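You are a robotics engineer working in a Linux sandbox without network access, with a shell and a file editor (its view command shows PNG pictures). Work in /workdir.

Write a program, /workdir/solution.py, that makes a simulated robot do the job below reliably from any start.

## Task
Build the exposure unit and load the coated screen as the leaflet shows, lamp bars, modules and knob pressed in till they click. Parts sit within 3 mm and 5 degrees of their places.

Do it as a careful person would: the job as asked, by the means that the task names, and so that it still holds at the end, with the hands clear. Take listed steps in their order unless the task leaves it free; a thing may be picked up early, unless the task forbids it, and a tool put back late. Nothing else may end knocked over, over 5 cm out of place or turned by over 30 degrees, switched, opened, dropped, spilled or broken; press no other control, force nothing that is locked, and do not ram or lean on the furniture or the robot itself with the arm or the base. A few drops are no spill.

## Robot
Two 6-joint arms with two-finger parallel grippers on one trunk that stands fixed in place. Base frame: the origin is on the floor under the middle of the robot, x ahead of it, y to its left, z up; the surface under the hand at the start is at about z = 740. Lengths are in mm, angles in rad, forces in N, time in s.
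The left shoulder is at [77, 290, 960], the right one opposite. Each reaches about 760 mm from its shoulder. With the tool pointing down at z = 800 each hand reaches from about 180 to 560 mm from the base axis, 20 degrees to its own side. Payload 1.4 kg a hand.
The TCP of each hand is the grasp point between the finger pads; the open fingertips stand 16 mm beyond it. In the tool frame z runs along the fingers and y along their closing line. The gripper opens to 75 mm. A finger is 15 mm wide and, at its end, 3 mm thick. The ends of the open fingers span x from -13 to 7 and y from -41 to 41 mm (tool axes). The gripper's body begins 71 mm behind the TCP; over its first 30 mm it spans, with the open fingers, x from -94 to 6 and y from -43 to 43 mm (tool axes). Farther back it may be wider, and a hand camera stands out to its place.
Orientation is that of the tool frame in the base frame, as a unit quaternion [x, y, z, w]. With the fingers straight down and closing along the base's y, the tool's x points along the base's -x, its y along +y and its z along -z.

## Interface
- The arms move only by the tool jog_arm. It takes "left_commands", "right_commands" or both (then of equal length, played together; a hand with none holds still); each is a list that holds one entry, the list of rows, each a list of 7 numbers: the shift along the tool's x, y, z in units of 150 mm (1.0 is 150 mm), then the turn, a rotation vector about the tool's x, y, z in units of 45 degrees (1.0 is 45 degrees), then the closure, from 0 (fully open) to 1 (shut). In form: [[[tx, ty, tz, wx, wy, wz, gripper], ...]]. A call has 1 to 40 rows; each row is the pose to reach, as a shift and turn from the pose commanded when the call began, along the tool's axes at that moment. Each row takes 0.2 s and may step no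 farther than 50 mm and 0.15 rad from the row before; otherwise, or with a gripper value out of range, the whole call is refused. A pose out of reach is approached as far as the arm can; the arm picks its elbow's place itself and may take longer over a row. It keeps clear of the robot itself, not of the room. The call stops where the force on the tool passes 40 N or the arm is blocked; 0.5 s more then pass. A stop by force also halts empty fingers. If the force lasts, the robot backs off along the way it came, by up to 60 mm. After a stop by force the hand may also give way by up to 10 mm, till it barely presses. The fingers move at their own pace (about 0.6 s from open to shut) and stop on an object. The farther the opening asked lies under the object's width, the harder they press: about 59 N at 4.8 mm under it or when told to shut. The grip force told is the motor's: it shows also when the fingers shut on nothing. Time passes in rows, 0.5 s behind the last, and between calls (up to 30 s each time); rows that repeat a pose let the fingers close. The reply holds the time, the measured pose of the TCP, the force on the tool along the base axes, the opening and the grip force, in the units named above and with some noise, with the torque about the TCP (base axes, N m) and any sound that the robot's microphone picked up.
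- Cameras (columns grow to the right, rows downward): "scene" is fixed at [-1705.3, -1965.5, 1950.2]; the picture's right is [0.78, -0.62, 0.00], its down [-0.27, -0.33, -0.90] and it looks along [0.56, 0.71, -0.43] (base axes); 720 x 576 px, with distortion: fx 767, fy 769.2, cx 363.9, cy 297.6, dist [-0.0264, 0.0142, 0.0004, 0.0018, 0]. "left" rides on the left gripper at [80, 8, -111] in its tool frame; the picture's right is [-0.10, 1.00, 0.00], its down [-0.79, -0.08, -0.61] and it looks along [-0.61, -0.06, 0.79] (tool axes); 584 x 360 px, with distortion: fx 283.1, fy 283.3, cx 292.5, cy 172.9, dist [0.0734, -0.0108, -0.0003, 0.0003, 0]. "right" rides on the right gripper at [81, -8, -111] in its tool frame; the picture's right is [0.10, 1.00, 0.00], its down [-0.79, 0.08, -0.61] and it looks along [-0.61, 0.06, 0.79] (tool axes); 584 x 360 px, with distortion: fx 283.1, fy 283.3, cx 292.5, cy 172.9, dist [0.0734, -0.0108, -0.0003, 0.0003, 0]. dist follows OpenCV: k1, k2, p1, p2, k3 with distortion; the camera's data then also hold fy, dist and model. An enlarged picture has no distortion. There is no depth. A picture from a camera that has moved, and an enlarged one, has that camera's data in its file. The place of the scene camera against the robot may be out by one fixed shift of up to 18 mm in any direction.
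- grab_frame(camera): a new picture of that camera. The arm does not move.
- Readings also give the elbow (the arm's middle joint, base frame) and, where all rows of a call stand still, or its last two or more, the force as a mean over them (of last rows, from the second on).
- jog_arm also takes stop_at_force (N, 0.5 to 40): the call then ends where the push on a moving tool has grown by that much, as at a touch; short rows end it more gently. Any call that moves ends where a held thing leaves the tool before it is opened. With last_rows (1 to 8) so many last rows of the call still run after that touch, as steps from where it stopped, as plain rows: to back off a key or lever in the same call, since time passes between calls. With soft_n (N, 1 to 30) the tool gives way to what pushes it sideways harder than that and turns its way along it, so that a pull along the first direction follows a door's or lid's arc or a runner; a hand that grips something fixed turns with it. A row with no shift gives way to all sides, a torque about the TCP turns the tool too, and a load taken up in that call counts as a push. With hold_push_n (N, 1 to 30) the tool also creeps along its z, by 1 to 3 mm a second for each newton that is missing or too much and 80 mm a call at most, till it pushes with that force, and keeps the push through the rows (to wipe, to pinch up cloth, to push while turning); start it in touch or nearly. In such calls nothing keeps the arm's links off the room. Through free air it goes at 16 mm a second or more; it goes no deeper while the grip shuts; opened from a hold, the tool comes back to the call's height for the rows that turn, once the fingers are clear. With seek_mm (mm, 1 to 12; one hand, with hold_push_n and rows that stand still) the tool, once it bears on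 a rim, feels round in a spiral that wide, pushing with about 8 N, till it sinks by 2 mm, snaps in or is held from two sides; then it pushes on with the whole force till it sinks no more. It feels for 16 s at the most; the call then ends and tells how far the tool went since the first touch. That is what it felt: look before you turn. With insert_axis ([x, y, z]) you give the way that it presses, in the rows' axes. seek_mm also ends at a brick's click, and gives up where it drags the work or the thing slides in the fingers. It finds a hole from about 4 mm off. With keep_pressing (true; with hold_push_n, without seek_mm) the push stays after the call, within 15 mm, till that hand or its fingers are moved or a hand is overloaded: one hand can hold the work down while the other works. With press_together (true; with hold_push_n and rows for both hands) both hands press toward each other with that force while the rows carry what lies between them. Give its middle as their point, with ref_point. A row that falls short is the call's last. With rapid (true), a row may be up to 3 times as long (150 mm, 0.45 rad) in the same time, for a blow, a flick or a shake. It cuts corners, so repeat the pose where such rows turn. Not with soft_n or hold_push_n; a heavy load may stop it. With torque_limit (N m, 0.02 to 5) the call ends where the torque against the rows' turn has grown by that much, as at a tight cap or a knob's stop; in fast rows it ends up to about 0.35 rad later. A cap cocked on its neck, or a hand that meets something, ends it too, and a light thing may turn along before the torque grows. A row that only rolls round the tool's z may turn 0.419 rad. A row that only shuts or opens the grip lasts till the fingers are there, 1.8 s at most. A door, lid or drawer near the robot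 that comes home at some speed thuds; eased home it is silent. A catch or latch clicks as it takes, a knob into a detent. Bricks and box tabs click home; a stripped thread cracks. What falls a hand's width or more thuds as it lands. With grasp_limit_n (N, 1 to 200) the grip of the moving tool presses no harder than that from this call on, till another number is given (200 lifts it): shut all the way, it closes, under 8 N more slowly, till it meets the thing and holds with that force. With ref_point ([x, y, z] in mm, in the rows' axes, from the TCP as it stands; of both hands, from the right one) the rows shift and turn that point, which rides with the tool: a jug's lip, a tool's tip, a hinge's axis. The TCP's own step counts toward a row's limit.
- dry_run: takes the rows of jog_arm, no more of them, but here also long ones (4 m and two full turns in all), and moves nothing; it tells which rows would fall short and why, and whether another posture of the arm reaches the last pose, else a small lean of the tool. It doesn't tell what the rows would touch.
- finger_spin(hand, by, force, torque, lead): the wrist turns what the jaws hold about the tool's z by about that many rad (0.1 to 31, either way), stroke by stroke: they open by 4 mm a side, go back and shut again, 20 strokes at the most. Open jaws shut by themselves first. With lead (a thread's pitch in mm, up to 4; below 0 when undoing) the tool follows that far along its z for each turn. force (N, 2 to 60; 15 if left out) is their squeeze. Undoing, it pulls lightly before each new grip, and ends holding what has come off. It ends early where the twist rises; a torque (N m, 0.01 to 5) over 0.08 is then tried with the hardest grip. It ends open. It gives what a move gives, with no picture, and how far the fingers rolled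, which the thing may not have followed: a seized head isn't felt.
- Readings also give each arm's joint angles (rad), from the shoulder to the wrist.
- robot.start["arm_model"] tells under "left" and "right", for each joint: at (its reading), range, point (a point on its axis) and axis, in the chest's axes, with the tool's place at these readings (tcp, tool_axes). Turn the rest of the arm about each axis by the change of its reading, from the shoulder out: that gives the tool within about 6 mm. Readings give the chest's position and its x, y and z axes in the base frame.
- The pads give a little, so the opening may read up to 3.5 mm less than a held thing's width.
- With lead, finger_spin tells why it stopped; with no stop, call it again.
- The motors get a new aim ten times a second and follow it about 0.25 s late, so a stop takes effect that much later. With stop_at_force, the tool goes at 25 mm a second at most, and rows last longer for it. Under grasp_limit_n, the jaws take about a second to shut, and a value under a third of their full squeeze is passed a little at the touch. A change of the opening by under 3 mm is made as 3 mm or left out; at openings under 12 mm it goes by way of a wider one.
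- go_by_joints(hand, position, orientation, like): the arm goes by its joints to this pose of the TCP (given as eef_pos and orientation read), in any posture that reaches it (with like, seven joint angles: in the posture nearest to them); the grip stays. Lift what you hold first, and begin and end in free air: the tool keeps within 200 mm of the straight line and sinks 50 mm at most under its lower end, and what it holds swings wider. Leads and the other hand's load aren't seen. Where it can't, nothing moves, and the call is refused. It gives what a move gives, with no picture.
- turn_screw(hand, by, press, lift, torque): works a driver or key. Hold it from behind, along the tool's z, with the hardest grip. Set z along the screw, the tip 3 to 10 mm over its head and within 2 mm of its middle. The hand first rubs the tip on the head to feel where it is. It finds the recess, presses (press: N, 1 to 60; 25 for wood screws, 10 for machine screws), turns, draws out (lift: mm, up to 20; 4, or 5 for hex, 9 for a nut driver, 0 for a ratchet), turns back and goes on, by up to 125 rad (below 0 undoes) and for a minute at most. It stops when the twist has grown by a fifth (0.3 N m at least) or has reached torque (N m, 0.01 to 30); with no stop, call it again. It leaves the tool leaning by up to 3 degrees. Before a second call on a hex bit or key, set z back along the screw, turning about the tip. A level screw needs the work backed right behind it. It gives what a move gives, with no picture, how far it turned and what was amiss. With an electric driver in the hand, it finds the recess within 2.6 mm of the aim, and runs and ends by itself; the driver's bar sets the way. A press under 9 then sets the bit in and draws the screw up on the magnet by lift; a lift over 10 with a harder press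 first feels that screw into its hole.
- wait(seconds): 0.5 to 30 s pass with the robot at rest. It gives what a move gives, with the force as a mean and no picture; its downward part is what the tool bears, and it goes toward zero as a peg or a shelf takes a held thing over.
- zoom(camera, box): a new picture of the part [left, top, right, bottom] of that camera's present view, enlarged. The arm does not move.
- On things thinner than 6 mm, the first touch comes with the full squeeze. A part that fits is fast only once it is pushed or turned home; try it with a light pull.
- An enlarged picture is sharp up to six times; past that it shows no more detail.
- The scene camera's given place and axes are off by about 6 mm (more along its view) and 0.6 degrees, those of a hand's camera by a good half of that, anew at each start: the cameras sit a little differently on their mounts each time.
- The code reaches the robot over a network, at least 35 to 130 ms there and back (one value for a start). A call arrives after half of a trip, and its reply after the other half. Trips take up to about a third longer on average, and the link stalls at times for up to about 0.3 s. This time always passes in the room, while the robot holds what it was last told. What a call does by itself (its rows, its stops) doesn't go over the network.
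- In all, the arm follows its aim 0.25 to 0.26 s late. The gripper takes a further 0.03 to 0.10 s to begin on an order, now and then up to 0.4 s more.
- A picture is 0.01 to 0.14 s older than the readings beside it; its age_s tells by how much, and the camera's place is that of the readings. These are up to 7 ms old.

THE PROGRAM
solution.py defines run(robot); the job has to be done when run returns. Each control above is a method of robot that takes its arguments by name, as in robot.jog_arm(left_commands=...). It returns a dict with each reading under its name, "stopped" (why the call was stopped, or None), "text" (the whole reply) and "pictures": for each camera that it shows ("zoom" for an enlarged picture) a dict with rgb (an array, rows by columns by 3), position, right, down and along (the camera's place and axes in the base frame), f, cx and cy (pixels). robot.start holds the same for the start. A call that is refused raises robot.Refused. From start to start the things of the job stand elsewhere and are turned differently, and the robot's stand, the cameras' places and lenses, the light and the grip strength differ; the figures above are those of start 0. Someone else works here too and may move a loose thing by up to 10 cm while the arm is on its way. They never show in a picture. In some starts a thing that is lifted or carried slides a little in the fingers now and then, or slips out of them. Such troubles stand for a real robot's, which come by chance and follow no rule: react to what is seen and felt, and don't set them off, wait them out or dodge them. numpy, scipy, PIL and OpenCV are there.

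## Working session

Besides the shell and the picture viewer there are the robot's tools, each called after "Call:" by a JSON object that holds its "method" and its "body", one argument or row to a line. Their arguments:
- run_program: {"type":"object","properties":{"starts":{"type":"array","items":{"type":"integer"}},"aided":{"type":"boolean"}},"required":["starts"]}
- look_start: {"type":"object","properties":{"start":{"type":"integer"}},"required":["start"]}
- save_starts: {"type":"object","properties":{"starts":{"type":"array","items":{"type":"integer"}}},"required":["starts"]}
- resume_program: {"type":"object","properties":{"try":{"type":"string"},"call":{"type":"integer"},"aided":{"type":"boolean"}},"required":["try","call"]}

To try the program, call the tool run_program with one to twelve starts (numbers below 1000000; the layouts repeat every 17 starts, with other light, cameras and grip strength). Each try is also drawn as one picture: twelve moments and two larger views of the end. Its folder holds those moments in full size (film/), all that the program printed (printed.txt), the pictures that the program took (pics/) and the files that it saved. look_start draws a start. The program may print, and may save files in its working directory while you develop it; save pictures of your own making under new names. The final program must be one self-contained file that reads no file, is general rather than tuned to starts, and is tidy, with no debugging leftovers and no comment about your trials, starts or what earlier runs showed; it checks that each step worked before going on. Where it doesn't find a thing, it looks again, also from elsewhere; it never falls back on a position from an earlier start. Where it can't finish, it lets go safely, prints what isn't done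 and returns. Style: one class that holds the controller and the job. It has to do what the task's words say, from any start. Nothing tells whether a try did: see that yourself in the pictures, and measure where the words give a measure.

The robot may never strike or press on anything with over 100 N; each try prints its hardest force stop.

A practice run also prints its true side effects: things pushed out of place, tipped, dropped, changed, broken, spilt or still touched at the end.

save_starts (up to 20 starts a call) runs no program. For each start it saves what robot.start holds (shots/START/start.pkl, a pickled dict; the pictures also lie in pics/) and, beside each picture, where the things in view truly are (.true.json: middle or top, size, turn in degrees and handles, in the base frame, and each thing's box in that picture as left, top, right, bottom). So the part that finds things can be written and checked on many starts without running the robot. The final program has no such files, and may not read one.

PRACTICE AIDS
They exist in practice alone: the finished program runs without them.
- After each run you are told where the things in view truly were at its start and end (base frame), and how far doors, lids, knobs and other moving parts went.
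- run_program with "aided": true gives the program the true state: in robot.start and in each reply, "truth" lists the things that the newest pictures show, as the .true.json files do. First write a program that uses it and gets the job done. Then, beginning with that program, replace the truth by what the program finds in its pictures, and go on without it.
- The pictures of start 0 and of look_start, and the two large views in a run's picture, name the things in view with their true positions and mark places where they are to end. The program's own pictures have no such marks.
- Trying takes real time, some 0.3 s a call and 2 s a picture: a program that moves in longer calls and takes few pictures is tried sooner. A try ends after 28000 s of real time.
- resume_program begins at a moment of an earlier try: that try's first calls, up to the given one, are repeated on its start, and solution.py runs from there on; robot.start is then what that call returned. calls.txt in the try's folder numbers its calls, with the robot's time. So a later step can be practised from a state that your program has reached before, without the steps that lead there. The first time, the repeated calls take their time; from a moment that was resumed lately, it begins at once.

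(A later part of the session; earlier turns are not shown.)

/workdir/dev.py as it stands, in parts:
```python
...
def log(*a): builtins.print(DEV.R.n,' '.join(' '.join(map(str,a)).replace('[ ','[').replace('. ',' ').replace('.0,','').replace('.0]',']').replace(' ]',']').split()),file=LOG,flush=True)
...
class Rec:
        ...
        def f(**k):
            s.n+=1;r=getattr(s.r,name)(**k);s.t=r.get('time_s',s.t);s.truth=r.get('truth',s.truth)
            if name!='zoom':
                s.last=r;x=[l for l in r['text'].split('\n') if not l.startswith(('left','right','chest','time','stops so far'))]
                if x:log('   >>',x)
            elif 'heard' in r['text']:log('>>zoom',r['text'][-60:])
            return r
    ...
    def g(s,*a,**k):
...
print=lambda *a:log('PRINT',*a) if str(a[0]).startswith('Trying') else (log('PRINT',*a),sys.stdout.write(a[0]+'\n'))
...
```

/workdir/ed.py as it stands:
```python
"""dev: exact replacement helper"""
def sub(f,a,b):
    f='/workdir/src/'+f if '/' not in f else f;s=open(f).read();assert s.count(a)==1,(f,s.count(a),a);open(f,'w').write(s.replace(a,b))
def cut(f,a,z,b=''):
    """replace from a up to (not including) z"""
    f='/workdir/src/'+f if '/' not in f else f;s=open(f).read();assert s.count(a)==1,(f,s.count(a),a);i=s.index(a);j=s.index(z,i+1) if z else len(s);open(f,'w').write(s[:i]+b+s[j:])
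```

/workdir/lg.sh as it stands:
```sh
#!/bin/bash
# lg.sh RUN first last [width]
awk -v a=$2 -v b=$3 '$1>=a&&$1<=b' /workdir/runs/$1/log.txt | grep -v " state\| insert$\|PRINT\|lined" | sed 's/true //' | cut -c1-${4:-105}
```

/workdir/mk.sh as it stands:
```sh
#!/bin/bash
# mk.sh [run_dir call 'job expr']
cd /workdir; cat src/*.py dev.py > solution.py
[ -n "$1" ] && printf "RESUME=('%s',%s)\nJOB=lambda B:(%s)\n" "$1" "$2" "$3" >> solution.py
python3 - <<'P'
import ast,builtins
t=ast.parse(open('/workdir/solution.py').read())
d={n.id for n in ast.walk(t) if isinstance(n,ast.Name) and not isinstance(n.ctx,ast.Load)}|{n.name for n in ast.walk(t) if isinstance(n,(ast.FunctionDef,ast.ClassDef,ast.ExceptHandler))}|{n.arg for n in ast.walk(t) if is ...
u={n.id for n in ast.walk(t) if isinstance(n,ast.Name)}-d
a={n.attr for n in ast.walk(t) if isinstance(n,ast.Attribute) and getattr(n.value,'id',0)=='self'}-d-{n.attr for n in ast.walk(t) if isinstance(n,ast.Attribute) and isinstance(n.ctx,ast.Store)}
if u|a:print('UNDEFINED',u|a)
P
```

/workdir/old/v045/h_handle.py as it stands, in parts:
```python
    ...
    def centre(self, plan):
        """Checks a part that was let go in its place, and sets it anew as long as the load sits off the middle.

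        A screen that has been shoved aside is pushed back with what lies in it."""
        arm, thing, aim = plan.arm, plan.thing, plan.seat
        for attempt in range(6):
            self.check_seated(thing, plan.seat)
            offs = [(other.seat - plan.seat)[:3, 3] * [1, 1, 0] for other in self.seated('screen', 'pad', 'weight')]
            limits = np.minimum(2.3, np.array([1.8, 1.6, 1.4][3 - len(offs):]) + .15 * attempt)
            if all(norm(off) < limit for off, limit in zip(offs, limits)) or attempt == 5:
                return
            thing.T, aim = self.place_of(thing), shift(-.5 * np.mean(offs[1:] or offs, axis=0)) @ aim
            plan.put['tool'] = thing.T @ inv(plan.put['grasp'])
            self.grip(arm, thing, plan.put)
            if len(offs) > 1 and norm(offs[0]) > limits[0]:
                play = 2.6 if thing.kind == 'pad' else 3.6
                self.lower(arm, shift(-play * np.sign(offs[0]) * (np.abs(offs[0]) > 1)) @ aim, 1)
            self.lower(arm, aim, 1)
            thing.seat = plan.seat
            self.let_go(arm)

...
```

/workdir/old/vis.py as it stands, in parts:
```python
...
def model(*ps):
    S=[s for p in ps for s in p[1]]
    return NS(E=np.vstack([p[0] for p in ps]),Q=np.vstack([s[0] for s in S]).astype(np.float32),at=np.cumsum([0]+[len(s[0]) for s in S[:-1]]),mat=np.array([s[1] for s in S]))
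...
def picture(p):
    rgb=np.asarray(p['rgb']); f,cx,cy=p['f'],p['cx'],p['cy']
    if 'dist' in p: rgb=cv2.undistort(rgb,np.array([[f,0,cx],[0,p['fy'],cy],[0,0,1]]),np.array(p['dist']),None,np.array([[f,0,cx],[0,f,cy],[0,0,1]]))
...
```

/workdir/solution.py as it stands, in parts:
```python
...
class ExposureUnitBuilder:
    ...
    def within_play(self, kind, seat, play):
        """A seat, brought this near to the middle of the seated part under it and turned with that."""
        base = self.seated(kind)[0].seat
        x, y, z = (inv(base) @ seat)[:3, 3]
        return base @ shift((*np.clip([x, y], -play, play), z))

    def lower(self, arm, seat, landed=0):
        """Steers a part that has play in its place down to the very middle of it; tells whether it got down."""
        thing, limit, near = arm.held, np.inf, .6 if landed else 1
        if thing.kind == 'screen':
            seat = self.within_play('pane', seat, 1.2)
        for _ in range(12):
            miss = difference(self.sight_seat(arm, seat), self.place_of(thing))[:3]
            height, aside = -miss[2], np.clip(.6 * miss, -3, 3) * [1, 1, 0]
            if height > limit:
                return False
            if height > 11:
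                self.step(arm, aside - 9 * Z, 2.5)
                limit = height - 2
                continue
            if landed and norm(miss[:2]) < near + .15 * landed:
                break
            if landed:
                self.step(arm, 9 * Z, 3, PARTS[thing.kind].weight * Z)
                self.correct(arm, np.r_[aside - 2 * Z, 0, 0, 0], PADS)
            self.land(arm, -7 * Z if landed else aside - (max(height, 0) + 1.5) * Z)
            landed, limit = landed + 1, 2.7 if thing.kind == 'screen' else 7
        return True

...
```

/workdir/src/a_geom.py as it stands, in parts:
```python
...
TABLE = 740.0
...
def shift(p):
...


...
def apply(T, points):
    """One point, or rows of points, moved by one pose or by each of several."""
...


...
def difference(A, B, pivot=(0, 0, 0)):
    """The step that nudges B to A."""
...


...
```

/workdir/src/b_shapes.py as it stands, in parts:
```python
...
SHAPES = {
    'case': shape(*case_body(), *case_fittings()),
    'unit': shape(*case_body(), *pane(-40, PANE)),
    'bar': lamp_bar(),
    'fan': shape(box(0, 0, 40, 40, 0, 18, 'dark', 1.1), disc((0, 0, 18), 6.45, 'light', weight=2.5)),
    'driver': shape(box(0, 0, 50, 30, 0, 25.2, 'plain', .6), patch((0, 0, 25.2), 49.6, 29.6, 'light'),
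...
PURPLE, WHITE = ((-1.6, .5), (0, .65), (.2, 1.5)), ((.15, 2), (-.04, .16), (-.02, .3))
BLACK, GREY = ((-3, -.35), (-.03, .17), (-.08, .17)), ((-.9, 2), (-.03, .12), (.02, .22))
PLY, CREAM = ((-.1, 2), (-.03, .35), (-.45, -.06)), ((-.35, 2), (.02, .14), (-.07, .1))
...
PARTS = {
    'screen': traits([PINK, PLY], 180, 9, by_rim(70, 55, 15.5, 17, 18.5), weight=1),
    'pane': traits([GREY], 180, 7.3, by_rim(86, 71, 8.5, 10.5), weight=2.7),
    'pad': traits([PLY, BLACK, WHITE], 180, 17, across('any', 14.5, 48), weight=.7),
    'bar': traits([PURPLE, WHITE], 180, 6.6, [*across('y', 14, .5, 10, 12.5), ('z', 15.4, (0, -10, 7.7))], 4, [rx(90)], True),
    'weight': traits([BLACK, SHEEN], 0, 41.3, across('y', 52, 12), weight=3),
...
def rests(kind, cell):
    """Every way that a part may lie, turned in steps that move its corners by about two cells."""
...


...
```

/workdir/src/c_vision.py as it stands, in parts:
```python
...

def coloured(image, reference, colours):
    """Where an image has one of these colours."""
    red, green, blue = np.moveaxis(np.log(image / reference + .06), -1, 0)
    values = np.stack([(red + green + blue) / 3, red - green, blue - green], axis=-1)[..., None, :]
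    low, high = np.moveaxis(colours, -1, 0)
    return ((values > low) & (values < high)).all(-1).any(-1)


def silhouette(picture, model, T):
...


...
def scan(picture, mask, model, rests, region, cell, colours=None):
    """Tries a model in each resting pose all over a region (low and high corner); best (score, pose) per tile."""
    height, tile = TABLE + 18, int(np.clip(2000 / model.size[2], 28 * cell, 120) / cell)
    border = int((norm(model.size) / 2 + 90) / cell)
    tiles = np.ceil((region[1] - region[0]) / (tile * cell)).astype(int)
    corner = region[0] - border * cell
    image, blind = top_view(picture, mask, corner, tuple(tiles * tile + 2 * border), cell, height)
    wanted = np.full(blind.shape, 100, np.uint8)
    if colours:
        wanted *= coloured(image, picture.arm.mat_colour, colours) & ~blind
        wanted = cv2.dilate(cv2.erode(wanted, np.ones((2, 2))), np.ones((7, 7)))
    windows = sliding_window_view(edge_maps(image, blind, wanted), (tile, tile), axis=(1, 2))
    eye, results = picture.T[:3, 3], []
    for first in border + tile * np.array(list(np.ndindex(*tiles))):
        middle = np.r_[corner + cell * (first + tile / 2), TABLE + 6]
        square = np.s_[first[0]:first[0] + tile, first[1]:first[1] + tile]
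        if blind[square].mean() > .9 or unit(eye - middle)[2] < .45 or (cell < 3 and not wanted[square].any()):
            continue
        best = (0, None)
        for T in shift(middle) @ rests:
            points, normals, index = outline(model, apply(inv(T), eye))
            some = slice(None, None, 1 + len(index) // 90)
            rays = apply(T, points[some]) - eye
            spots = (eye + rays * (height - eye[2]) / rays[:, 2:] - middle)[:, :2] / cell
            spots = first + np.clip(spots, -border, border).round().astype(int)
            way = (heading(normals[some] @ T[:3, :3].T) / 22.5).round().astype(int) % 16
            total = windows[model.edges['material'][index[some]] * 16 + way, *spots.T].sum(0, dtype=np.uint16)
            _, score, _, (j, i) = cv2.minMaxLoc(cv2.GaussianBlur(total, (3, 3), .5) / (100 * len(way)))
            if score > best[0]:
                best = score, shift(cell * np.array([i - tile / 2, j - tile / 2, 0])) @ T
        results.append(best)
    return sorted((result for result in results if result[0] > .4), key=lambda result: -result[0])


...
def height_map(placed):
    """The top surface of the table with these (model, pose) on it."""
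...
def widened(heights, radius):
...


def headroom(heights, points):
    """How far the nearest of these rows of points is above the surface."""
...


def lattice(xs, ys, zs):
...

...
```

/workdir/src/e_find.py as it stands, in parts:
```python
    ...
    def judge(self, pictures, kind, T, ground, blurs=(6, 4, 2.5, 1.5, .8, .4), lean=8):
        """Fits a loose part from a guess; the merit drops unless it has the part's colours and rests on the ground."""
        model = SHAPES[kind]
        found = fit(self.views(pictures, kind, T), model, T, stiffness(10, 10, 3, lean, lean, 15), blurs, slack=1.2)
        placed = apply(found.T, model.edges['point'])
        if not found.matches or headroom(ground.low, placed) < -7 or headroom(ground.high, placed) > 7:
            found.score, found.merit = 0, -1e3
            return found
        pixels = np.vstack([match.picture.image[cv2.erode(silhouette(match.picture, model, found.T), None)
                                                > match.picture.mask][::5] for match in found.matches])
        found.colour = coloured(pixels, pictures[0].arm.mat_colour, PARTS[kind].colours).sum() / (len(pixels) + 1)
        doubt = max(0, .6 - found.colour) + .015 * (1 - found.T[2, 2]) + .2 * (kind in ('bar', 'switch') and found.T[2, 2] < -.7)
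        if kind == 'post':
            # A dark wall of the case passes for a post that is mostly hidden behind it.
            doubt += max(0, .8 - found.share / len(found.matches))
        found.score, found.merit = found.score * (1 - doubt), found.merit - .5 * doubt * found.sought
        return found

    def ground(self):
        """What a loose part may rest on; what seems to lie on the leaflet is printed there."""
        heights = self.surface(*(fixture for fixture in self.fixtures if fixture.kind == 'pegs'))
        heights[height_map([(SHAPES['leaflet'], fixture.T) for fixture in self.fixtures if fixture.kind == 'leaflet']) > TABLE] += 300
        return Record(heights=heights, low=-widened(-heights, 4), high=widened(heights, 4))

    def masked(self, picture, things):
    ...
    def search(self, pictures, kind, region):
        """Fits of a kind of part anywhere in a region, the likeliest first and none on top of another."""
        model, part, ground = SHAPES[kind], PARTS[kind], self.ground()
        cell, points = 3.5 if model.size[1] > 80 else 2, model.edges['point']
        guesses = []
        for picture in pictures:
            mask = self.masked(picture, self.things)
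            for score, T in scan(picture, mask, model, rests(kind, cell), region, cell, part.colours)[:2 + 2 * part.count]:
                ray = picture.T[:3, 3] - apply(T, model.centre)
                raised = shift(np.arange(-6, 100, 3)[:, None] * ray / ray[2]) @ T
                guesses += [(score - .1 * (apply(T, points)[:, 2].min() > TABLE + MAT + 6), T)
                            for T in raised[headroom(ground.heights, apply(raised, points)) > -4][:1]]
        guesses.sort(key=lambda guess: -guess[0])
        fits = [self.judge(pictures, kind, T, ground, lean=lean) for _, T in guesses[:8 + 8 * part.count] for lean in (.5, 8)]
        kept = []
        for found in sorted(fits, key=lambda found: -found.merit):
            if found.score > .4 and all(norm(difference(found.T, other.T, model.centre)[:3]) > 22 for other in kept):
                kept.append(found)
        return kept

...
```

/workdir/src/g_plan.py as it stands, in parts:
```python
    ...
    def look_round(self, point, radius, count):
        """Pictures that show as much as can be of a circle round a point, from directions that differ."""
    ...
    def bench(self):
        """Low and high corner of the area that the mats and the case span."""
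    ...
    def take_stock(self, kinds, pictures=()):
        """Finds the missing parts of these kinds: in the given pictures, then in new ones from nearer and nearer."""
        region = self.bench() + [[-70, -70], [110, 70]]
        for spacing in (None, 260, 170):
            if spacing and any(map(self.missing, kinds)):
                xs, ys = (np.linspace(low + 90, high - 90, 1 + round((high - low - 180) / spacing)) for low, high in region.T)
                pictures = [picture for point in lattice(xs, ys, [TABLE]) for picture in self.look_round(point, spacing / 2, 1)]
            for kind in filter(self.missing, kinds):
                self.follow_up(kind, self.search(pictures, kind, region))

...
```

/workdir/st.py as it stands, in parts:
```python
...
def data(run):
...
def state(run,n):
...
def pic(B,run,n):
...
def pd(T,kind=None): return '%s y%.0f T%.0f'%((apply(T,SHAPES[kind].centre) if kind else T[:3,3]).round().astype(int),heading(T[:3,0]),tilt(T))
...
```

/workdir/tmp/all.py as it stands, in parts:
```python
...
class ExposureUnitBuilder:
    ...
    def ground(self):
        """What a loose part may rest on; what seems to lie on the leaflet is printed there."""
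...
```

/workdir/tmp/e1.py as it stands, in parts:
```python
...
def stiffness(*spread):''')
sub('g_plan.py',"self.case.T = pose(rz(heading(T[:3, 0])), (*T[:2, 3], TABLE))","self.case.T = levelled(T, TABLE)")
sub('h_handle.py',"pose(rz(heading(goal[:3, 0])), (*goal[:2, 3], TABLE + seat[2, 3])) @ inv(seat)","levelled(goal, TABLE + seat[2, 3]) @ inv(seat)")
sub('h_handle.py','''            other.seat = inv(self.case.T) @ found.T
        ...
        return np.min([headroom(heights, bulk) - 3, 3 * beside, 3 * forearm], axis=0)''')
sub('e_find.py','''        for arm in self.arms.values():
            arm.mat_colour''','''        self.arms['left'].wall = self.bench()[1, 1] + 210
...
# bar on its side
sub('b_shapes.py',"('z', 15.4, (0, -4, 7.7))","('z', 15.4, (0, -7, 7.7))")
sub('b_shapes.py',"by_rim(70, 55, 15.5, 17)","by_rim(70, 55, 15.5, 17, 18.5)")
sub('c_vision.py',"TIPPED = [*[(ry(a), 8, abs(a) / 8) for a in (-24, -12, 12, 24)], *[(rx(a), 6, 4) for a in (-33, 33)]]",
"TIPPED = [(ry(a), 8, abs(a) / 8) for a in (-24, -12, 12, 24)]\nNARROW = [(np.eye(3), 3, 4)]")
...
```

```bash
cd /workdir && python3 - <<'P'
from ed import *
sub('c_vision.py','''"""Tries a model in each resting pose all over a region (low and high corner); best (score, pose) per tile."""''',
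'''"""Tries a model in each resting pose all over a region (low and high corner).

    Gives (score, pose) of the best upright and the best lying try in each tile, the likeliest first."""''')
sub('c_vision.py',"        best = (0, None)\n","        best = [(0, None)] * 2\n")
sub('c_vision.py',"""            if score > best[0]:
                best = score, shift(cell * np.array([i - tile / 2, j - tile / 2, 0])) @ T
        results.append(best)
""","""            upright = int(T[2, 2] > .9)
            if score > best[upright][0]:
                best[upright] = score, shift(cell * np.array([i - tile / 2, j - tile / 2, 0])) @ T
        results += best
""")
sub('e_find.py',"[:2 + 2 * part.count]:","[:3 + 3 * part.count]:")
sub('e_find.py',"""        fits = [self.judge(pictures, kind, T, ground, lean=lean) for _, T in guesses[:8 + 8 * part.count] for lean in (.5, 8)]
""","""        fits = [self.judge(pictures, kind, T, ground, lean=lean)
                for _, T in guesses[:(8 + len(pictures) // 2) * (1 + part.count)] for lean in (.5, 8)]
""")
sub('e_find.py',"""        heights[height_map([(SHAPES['leaflet'], fixture.T) for fixture in self.fixtures if fixture.kind == 'leaflet']) > TABLE] += 300
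        return Record(heights=heights, low=-widened(-heights, 4), high=widened(heights, 4))
""","""        leaflet = height_map([(SHAPES['leaflet'], fixture.T) for fixture in self.fixtures if fixture.kind == 'leaflet']) > TABLE
        heights[leaflet] += 300
        return Record(heights=heights, low=-widened(-heights, 4), high=widened(heights * ~leaflet, 4))
""")
sub('g_plan.py',"""                pictures = [picture for point in lattice(xs, ys, [TABLE]) for picture in self.look_round(point, spacing / 2, 1)]
""","""                points = lattice(xs, ys, [TABLE]) + self.chance.uniform(-10, 10, 3) * min(self.setbacks, 4) * [1, 1, 0]
                pictures = [picture for point in points for picture in self.look_round(point, spacing / 4 + 70, 1)]
""")
P
cat > t12.py <<'P'
from st import *
import time
run='049_start321'
B=state(run,165);region=B.bench()+[[-70,-70],[110,70]];ps=[pic(B,run,n) for n in sorted(data(run)['pics'])]
ps+=[pic(B,'048_start321',n) for n in range(1,30) if n in data('048_start321')['pics']]
for lo,hi in((0,30),(215,257),(287,306),(337,378)):
    q=[p for p in ps if lo<p.n<hi];t=time.time()
    print(len(q),*[('%.2f %d'%(f.score,f.merit),pd(f.T,'post')) for f in sorted(B.search(q,'post',region),key=lambda f:-f.score)[:6]],'%.0fs'%(time.time()-t),sep='\n  ')
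P
python3 t12.py
```

```text
12
  ('0.89 230', '[483 288 780] y-9 T1')
  ('0.57 78', '[380 127 764] y178 T93')
  ('0.53 34', '[550  70 780] y-41 T58')
  ('0.44 20', '[ 515 -104  774] y92 T91')
  ('0.41 -2', '[508 291 756] y95 T89')
  ('0.41 -5', '[521  81 783] y-153 T38')
  23s
18
  ('0.60 14', '[ 215 -313  771] y-1 T36')
  ('0.58 -3', '[210 256 771] y-7 T11')
  ('0.51 9', '[413 -98 766] y90 T90')
  ('0.50 6', '[ 190 -194  769] y31 T52')
  ('0.45 4', '[478 -51 768] y93 T118')
  ('0.44 4', '[ 214 -377  776] y-6 T0')
  15s
8
  ('0.76 23', '[ 380 -108  788] y-83 T51')
  ('0.74 18', '[409 -67 786] y-41 T41')
  ('0.73 25', '[ 445 -103  784] y-82 T72')
  ('0.72 26', '[ 474 -102  784] y-84 T69')
  ('0.67 20', '[525 -96 762] y90 T90')
  ('0.64 16', '[ 516 -103  783] y-84 T70')
  7s
18
  ('0.86 16', '[ 487 -120  795] y-29 T37')
  ('0.75 25', '[ 541 -101  767] y97 T107')
  ('0.60 18', '[466 -98 761] y-91 T90')
  ('0.48 -2', '[484 499 780] y-95 T43')
  ('0.48 -3', '[700 270 771] y5 T16')
  ('0.48 -3', '[192 251 770] y2 T4')
  15s
```

```bash
cd /workdir && cat > t13.py <<'P'
from st import *
run='049_start321'
B=state(run,165);region=B.bench()+[[-70,-70],[110,70]];g=B.ground();T=shift((481.6,287.6,749));model=SHAPES['post'];ims=[]
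for lo,hi,k in((215,257,245),(337,378,367)):
    q=[pic(B,run,n) for n in sorted(data(run)['pics']) if lo<n<hi];p=[p for p in q if p.n==k][0]
    for s,X_ in [(1,T)]+[(s,X_) for s,X_ in scan(p,B.masked(p,B.things),model,rests('post',2),region,2,PARTS['post'].colours) if norm((apply(X_,model.centre)-T[:3,3])[:2])<45]:
        ray=p.T[:3,3]-apply(X_,model.centre);r=shift(np.arange(-6,100,3)[:,None]*ray/ray[2])@X_;r=r[headroom(g.heights,apply(r,model.edges['point']))>-4][0]
        f=B.judge(q,'post',r,g,lean=.5);print('%.2f'%s,pd(r,'post'),'->','%.2f %d'%(f.score,f.merit),pd(f.T,'post'),[(m.picture.n,round(float(m.share),2),round(float(m.crisp.mean()),2)) for m in f.matches])
    ims+=[cv2.resize(p.rgb[...,::-1],None,fx=.4,fy=.4) for p in q if p.arm.name=='left'][:8]
ims=[cv2.resize(i,(230,144)) for i in ims];ims+=[ims[0]*0]*(-len(ims)%4);cv2.imwrite('m.png',np.vstack([np.hstack(ims[i:i+4]) for i in range(0,len(ims),4)]))
P
python3 t13.py
```

```text
1.00 [484 287 778] y0 T0 -> 0.29 13 [482 289 777] y-29 T0 [(245, 1.0, 0.81), (247, 0.45, 0.45)]
0.89 [500 282 772] y-113 T52 -> 0.00 -1000 [490 284 786] y-115 T53 [(245, 1.0, 0.42), (247, 0.76, 0.11)]
0.86 [484 288 778] y0 T0 -> 0.34 26 [483 288 779] y-15 T0 [(245, 1.0, 0.84), (247, 0.49, 0.71)]
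0.70 [470 296 776] y-120 T36 -> 0.10 -21 [473 291 778] y-115 T37 [(245, 1.0, 0.3), (247, 0.2, 0.32)]
0.59 [472 294 778] y0 T0 -> 0.29 14 [482 290 778] y-22 T0 [(245, 1.0, 0.83), (247, 0.44, 0.45)]
0.43 [472 300 776] y14 T36 -> 0.15 -34 [476 295 774] y41 T36 [(245, 1.0, 0.17), (247, 0.39, 0.56)]
1.00 [483 287 778] y0 T0 -> 0.16 14 [481 287 781] y-9 T0 [(367, 1.0, 0.85), (369, 0.09, 0.57)]
0.97 [478 290 772] y-113 T52 -> 0.00 -1000 [482 289 768] y-115 T52 [(367, 1.0, 0.43), (369, 0.08, 0.32)]
0.96 [482 288 778] y0 T0 -> 0.16 13 [481 287 781] y-9 T0 [(367, 1.0, 0.85), (369, 0.09, 0.56)]
0.90 [472 294 776] y-120 T36 -> 0.00 -1000 [474 291 771] y-115 T36 [(367, 1.0, 0.25), (369, 0.07, 0.55)]
0.65 [472 296 778] y0 T0 -> 0.15 13 [482 287 779] y-12 T0 [(367, 1.0, 0.85), (369, 0.1, 0.54)]
0.42 [468 300 776] y27 T36 -> 0.14 -29 [467 296 775] y52 T36 [(367, 1.0, 0.18)]
0.42 [476 300 772] y14 T52 -> 0.13 -32 [470 299 770] y37 T52 [(367, 1.0, 0.14)]
```

```bash
cd /workdir && python3 - <<'P'
from ed import *
cut('e_find.py',"        pixels = np.vstack([match.picture.image[cv2.erode(","        doubt = max(0, .6 - found.colour)",
"""        pixels = np.vstack([picture.image[cv2.erode(silhouette(picture, model, found.T), None) > picture.mask][::5]
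                            / picture.arm.mat_colour for picture in (match.picture for match in found.matches)])
        colour = coloured(pixels, PARTS[kind].colours).sum() / (len(pixels) + 1)
""")
sub('e_find.py',"max(0, .6 - found.colour)","max(0, .6 - colour)")
sub('e_find.py',"""            doubt += max(0, .8 - found.share / len(found.matches))
""","""            shares = [match.share for match in found.matches]
            doubt += max(0, .8 - np.average(shares, weights=shares))
""")
sub('c_vision.py','''def coloured(image, reference, colours):
    """Where an image has one of these colours."""
    red, green, blue = np.moveaxis(np.log(image / reference + .06), -1, 0)''','''def coloured(image, colours):
    """Where an image, divided by the mats' colour, has one of these colours."""
    red, green, blue = np.moveaxis(np.log(image + .06), -1, 0)''')
sub('c_vision.py',"coloured(image, picture.arm.mat_colour, colours)","coloured(image / picture.arm.mat_colour, colours)")
sub('b_shapes.py',"BLACK, GREY = ((-3, -.35), (-.03, .17), (-.08, .17))","BLACK, GREY = ((-3, -.35), (-.045, .17), (-.08, .17))")
P
grep -n "\.colour\b" src/*.py; ./mk.sh; python3 t12.py | grep -A2 -E "^[0-9]+$"
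```

```text
12
  ('0.99 249', '[483 288 780] y-9 T1')
  ('0.65 101', '[380 127 764] y178 T93')
--
18
  ('0.89 26', '[221 414 770] y120 T40')
  ('0.87 53', '[482 290 778] y-23 T0')
--
8
  ('0.96 39', '[484 285 778] y-12 T6')
  ('0.84 21', '[539 193 766] y87 T96')
--
18
  ('0.95 51', '[482 287 779] y-12 T0')
  ('0.88 27', '[221 468 769] y135 T37')
```

```bash
cd /workdir && cat > t14.py <<'P'
from st import *
import time
for d in sorted(glob.glob('runs/047_*/dev.pkl'))[int(sys.argv[1])::2]:
    run=d.split('/')[1];B=state(run,0);allt=B.things;region=B.bench()+[[-70,-70],[110,70]];t=time.time()
    ps=[pic(B,run,n) for n in sorted(data(run)['pics'])[:12]];B.things=[];out=[]
    for kind in PARTS:
        c=sorted(B.search(ps,kind,region),key=lambda f:-f.score);tr=[x for x in allt if x.kind==kind]
        rk=sorted(next((k for k,f in enumerate(c) if norm(difference(f.T,x.T,SHAPES[kind].centre)[:3])<20),99) for x in tr)
        if rk!=list(range(len(tr))):out.append((kind,rk))
        B.things+=tr
    print(run,B.n,out,'%.0fs'%(time.time()-t),flush=True)
P
export OMP_NUM_THREADS=1; timeout 570 python3 t14.py 0 > /tmp/b0 2>&1 & timeout 570 python3 t14.py 1 >/tmp/b1 2>&1; wait; cat /tmp/b0 /tmp/b1
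```

```text
047_start312 159 [('post', [0, 1, 2, 8])] 107s
047_start314 158 [] 114s
047_start316 229 [('post', [0, 1, 2, 99])] 114s
047_start319 159 [] 113s
047_start323 165 [] 112s
047_start313 160 [] 113s
047_start315 214 [('post', [0, 1, 2, 8])] 108s
047_start318 158 [('post', [0, 1, 2, 99])] 108s
047_start322 158 [] 112s
047_start327 159 [] 111s
```

```bash
cd /workdir && ./lg.sh 047_start327 535 580 130 | head -30; echo ...; ./lg.sh 047_start327 790 1030 130 | grep -v " see \| bear " | head -60
```

```text
535 grasp1 0.99 n28 [0.3 -0.3 0 -0.3 -0.1 -0.1]
535 picked post w 14.8 sag [-0.5 1.2 0.5 0.1 0.2 0.2]
541 see 0.81 [0.9 0.1 36.9 -0.1 -0.5 -0.3] [276 176 823] y61 T0
543 see 0.74 [-0.1 -1.2 25.8 -0.3 -0 -0.1] [275 175 813] y61 T1
545 see 0.76 [0.5 1.5 27.5 0.2 0.1 -0.1] [276 178 814] y61 T1
547 refit case 0.58 n120 [-0.1 1 0.5 0.3 -0.2 0.1]
547 see 0.58 [2.4 -0.4 27.1 -0.5 0.5 -0] [276 176 813] y61 T1
549 see 0.75 [-1.4 1.2 27.4 0.1 -0.3 -0.1] [274 177 814] y61 T0
551 see 0.78 [-1 0 27.1 -0 0 -0.2] [275 176 814] y61 T1
553 see 0.69 [-0.6 -0.1 21.2 -0.1 -0.1 -0.2] [275 176 808] y61 T1
555 see 0.75 [-0.6 -0.2 20.9 -0.1 -0.2 -0.1] [275 176 808] y61 T1
557 see 0.75 [-0.7 -0.2 21.2 -0.1 -0 -0.1] [275 176 808] y61 T1
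558 bear 0 [-1.6 0.6 23.7 -0.1 0.1 -0.2] [275 176 808] y61 T1 F [0 0 0]
562 see 0.75 [0.7 -0.4 26.3 -0.2 -0.2 -0.1] [277 176 811] y61 T1
564 see 0.76 [0.2 0.8 25.2 0.3 -0.1 -0.1] [276 177 810] y61 T1
566 see 0.77 [0.4 -1 27.2 -0.3 -0.3 0.2] [276 175 813] y61 T0
568 see 0.76 [-0.1 -0.2 28.3 0.1 0.1 -0.1] [276 176 813] y61 T1
570 refit case 0.55 n106 [-0.3 0.2 -0 0.3 -0.2 -0]
570 SETBACK in sight_seat the case is no longer where it was
571 bear 0 [-0.6 -0.3 23 0 0.1 -0.2] [276 176 808] y61 T1 F [1 0 -1]
573 set_down
...
792 refit case 0.86 n80 [1.8 -0.5 3 -0.9 0.5 0.1]
834 refit case 0.87 n86 [1.6 0.8 3 -1.1 0.5 0.1]
836 refit case 0.91 n91 [0.8 -1.6 3 -1.2 0.5 -0.2]
894 refit case 0.87 n91 [-1.1 -0.5 3.4 -1 0.5 -0.2]
896 refit case 0.89 n93 [0.5 -0.6 3.1 -1.1 0.5 -0.1]
907 SETBACK in insert the screen does not go in
910 set_down
913 grasp1 0.98 n131 [-1.4 0.1 -0.2 -0.1 -0.1 -0.2]
917 grasp3 0.97 n131 [-1.4 0.1 -0.2 -0.1 -0.2 -0.3]
926 case [418.5 53.5 740] y-89.8 T0.0 [422 56 759] y-89 T0
926 find_again
932 inspect screen 0.96 [334.3 452.5 758.3] y100.2 T0.1 [335 454 758] y100 T0
932 plan screen 1.5 l@[395 428 777] tilt0 ask0 m16 -> l@[363 128 838] tilt0 ask0 m8
935 refit screen 0.99 n197 [0.4 -0.9 -0.1 0.1 0.1 -0.3]
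935 correct [-0.5 -1 1.1 -0 0.2 -0.2]
940 shut w 13.0 want 14.0 at [394.4 426.4 774.2] truth [334 454 758] y100 T0
941 grasp1 1.00 n149 [-0.2 0 0 0.1 0 0.2]
941 picked screen w 13.0 sag [0.1 -0.4 -1.2 0.1 0 0.1]
970 grasp1 0.99 n142 [0.4 0.2 -0.7 0.7 -3.3 0.1]
974 grasp3 0.98 n141 [0.5 0.1 -1 0.7 -3.3 0.1]
1004 refit case 0.92 n175 [1.2 -2.9 0.7 -0.9 -0.5 -0.5]
1004 stack screen [0.3 1.4 0] [0 1.7] 0.95
1007 correct [0.3 1.8 0.7 -0.1 0.5 0]
1011 shut w 13.0 want 14.0 at [363.8 130.6 837.3] truth [423 96 819] y-89 T0
1012 grasp1 0.96 n149 [-0.2 0 -0 -0.1 0 0.2]
1012 picked screen w 13.0 sag [-0.9 1.3 -1.7 0.4 0.1 0.1]
1026 refit screen 0.99 n730 [1 -1.6 4.6 -3 -0 -0.1]
1026 SETBACK in check_seated the screen does not sit in its place
```

```bash
cd /workdir && ./lg.sh 047_start327 745 835 130 | grep -v "refit case" | head -48; ./lg.sh 047_start327 1012 1026 130
```

```text
745 refit screen 0.97 n178 [-0 -0.1 -0.1 -0 -0.1 0.2]
745 correct [-0.3 0 -0.1 -0.1 0.3 0.3]
750 shut w 13.0 want 14.0 at [392.8 430.8 774.6] truth [333 453 758] y101 T0
751 grasp1 0.91 n138 [1.6 0.1 0.2 0.2 -0.3 0.5]
751 picked screen w 13.0 sag [0.2 0.9 -0 0.1 0.1 0.3]
758 see 1.00 [-0.5 1.1 25.1 0.2 -0.1 0] [422 97 844] y-89 T0
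760 see 1.00 [0.5 0.4 12.4 -0.1 0.1 -0] [423 97 831] y-89 T0
762 see 1.00 [0.8 -0.4 12.4 0 -0.1 -0] [423 96 831] y-89 T0
764 see 1.00 [-0.5 0.1 11.6 0.2 0.4 -0.2] [422 96 830] y-89 T0
766 see 1.00 [1.2 -0.4 3.3 -0 0.1 -0] [424 96 822] y-89 T0
767 see 1.00 [1.3 0.7 2.6 0 0.2 -0.1] [423 96 821] y-89 T0
770 see 1.00 [0.7 1.4 0.9 0.1 0.2 0] [423 97 819] y-89 T0
775 see 1.00 [1 -0.2 4.8 -0.3 -0.2 0.2] [423 95 825] y-89 T3
776 bear 1 [0.5 0.1 5.1 -0.2 -0.1 0.1] [423 95 825] y-89 T3 F [0 -1 -1]
779 grasp1 0.93 n133 [0 0 -0.1 0.2 -2.6 -0.1]
783 grasp3 0.92 n131 [0.6 0.1 -1.7 1 -2.8 0.2]
786 see 1.00 [-0.2 1.3 16.4 -2.5 0.9 0.3] [423 98 834] y-89 T3
788 see 1.00 [1.1 -0.3 15.4 -1.7 0.1 -0.1] [424 96 832] y-89 T2
790 see 0.99 [1.2 -0.9 12.7 -0.3 0.3 -0.2] [424 95 830] y-89 T1
792 see 0.98 [-1.3 -1.5 12.7 -0.6 -0.1 -0] [421 95 830] y-89 T1
794 see 0.99 [1.1 -1.6 14 -0 -0.1 -0.1] [424 95 831] y-89 T1
796 see 1.00 [1 1.1 12.7 -0.2 0 -0] [424 97 830] y-89 T1
798 see 1.00 [-0.2 0.9 12.8 0 0.2 -0] [423 97 830] y-89 T1
800 see 1.00 [-0.5 1.2 3.3 0.1 0.1 -0] [422 97 821] y-89 T1
801 see 1.00 [0.2 1.8 3.3 0.1 0.1 -0] [422 97 821] y-89 T1
804 see 0.99 [0.3 1.8 3.1 0.1 0.1 -0] [422 97 820] y-89 T1
805 bear 1 [-0.1 3.2 3.5 0.3 0.2 0] [423 97 821] y-89 T1 F [0 0 -1]
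809 see 0.99 [1.5 -1.4 13.8 -0.2 -0.5 0.1] [424 95 831] y-89 T2
811 see 1.00 [-0.2 0 10.4 0.2 0.3 0.1] [423 96 828] y-89 T1
813 see 0.99 [0.2 -1.6 15.2 -0.6 -0.2 -0.1] [423 95 832] y-89 T1
815 see 0.99 [1 -1 13.6 -0.1 -0 -0.1] [424 95 831] y-89 T1
817 see 0.99 [1.5 -1.1 12.3 0.2 -0.1 0.4] [424 95 830] y-89 T1
819 see 1.00 [0.4 -0.3 13.7 0.3 -0 0.1] [423 96 831] y-89 T1
821 see 1.00 [0.3 -0.3 3.2 0.3 -0 0.1] [423 96 821] y-89 T1
822 see 1.00 [1 0.3 3.2 0.3 -0 0.1] [423 96 821] y-89 T1
825 see 1.00 [0.9 0.3 3.4 0 -0.4 0] [423 96 821] y-89 T1
826 bear 1 [1 1.4 3.8 0.3 -0.3 0.1] [424 96 821] y-89 T2 F [-3 2 0]
830 see 0.99 [1.6 -1.1 14.9 -0.3 -0.2 -0.1] [424 95 832] y-89 T1
832 see 1.00 [0.1 1.9 12.1 0.3 -0.1 0.1] [423 98 829] y-89 T1
834 see 1.00 [-0.9 -0.3 12.7 -0.3 0.1 -0.2] [422 96 830] y-89 T1
1012 grasp1 0.96 n149 [-0.2 0 -0 -0.1 0 0.2]
1012 picked screen w 13.0 sag [-0.9 1.3 -1.7 0.4 0.1 0.1]
1013 see 0.97 [1.8 0 0.6 -0.2 0.4 -0.3] [422 96 819] y-89 T0
1018 see 0.98 [1.9 -1.9 5.6 -0.8 0.1 -0.4] [422 94 825] y-89 T2
1026 refit screen 0.99 n730 [1 -1.6 4.6 -3 -0 -0.1]
1026 SETBACK in check_seated the screen does not sit in its place
```

```bash
cd /workdir && python3 - <<'P'
from ed import *
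sub('h_handle.py',"np.array([1.8, 1.6, 1.4][3 - len(offs):])","np.array([1.7, 1.5, 1.4])")
sub('h_handle.py',"            seat = self.within_play('pane', seat, 1.2)\n","            seat, near = self.within_play('pane', seat, 1.2), near + .4\n")
P
./mk.sh; cp -r src old/v050; rm -rf runs/0[0-3]*/dev.pkl
```

```text
(no output)
```

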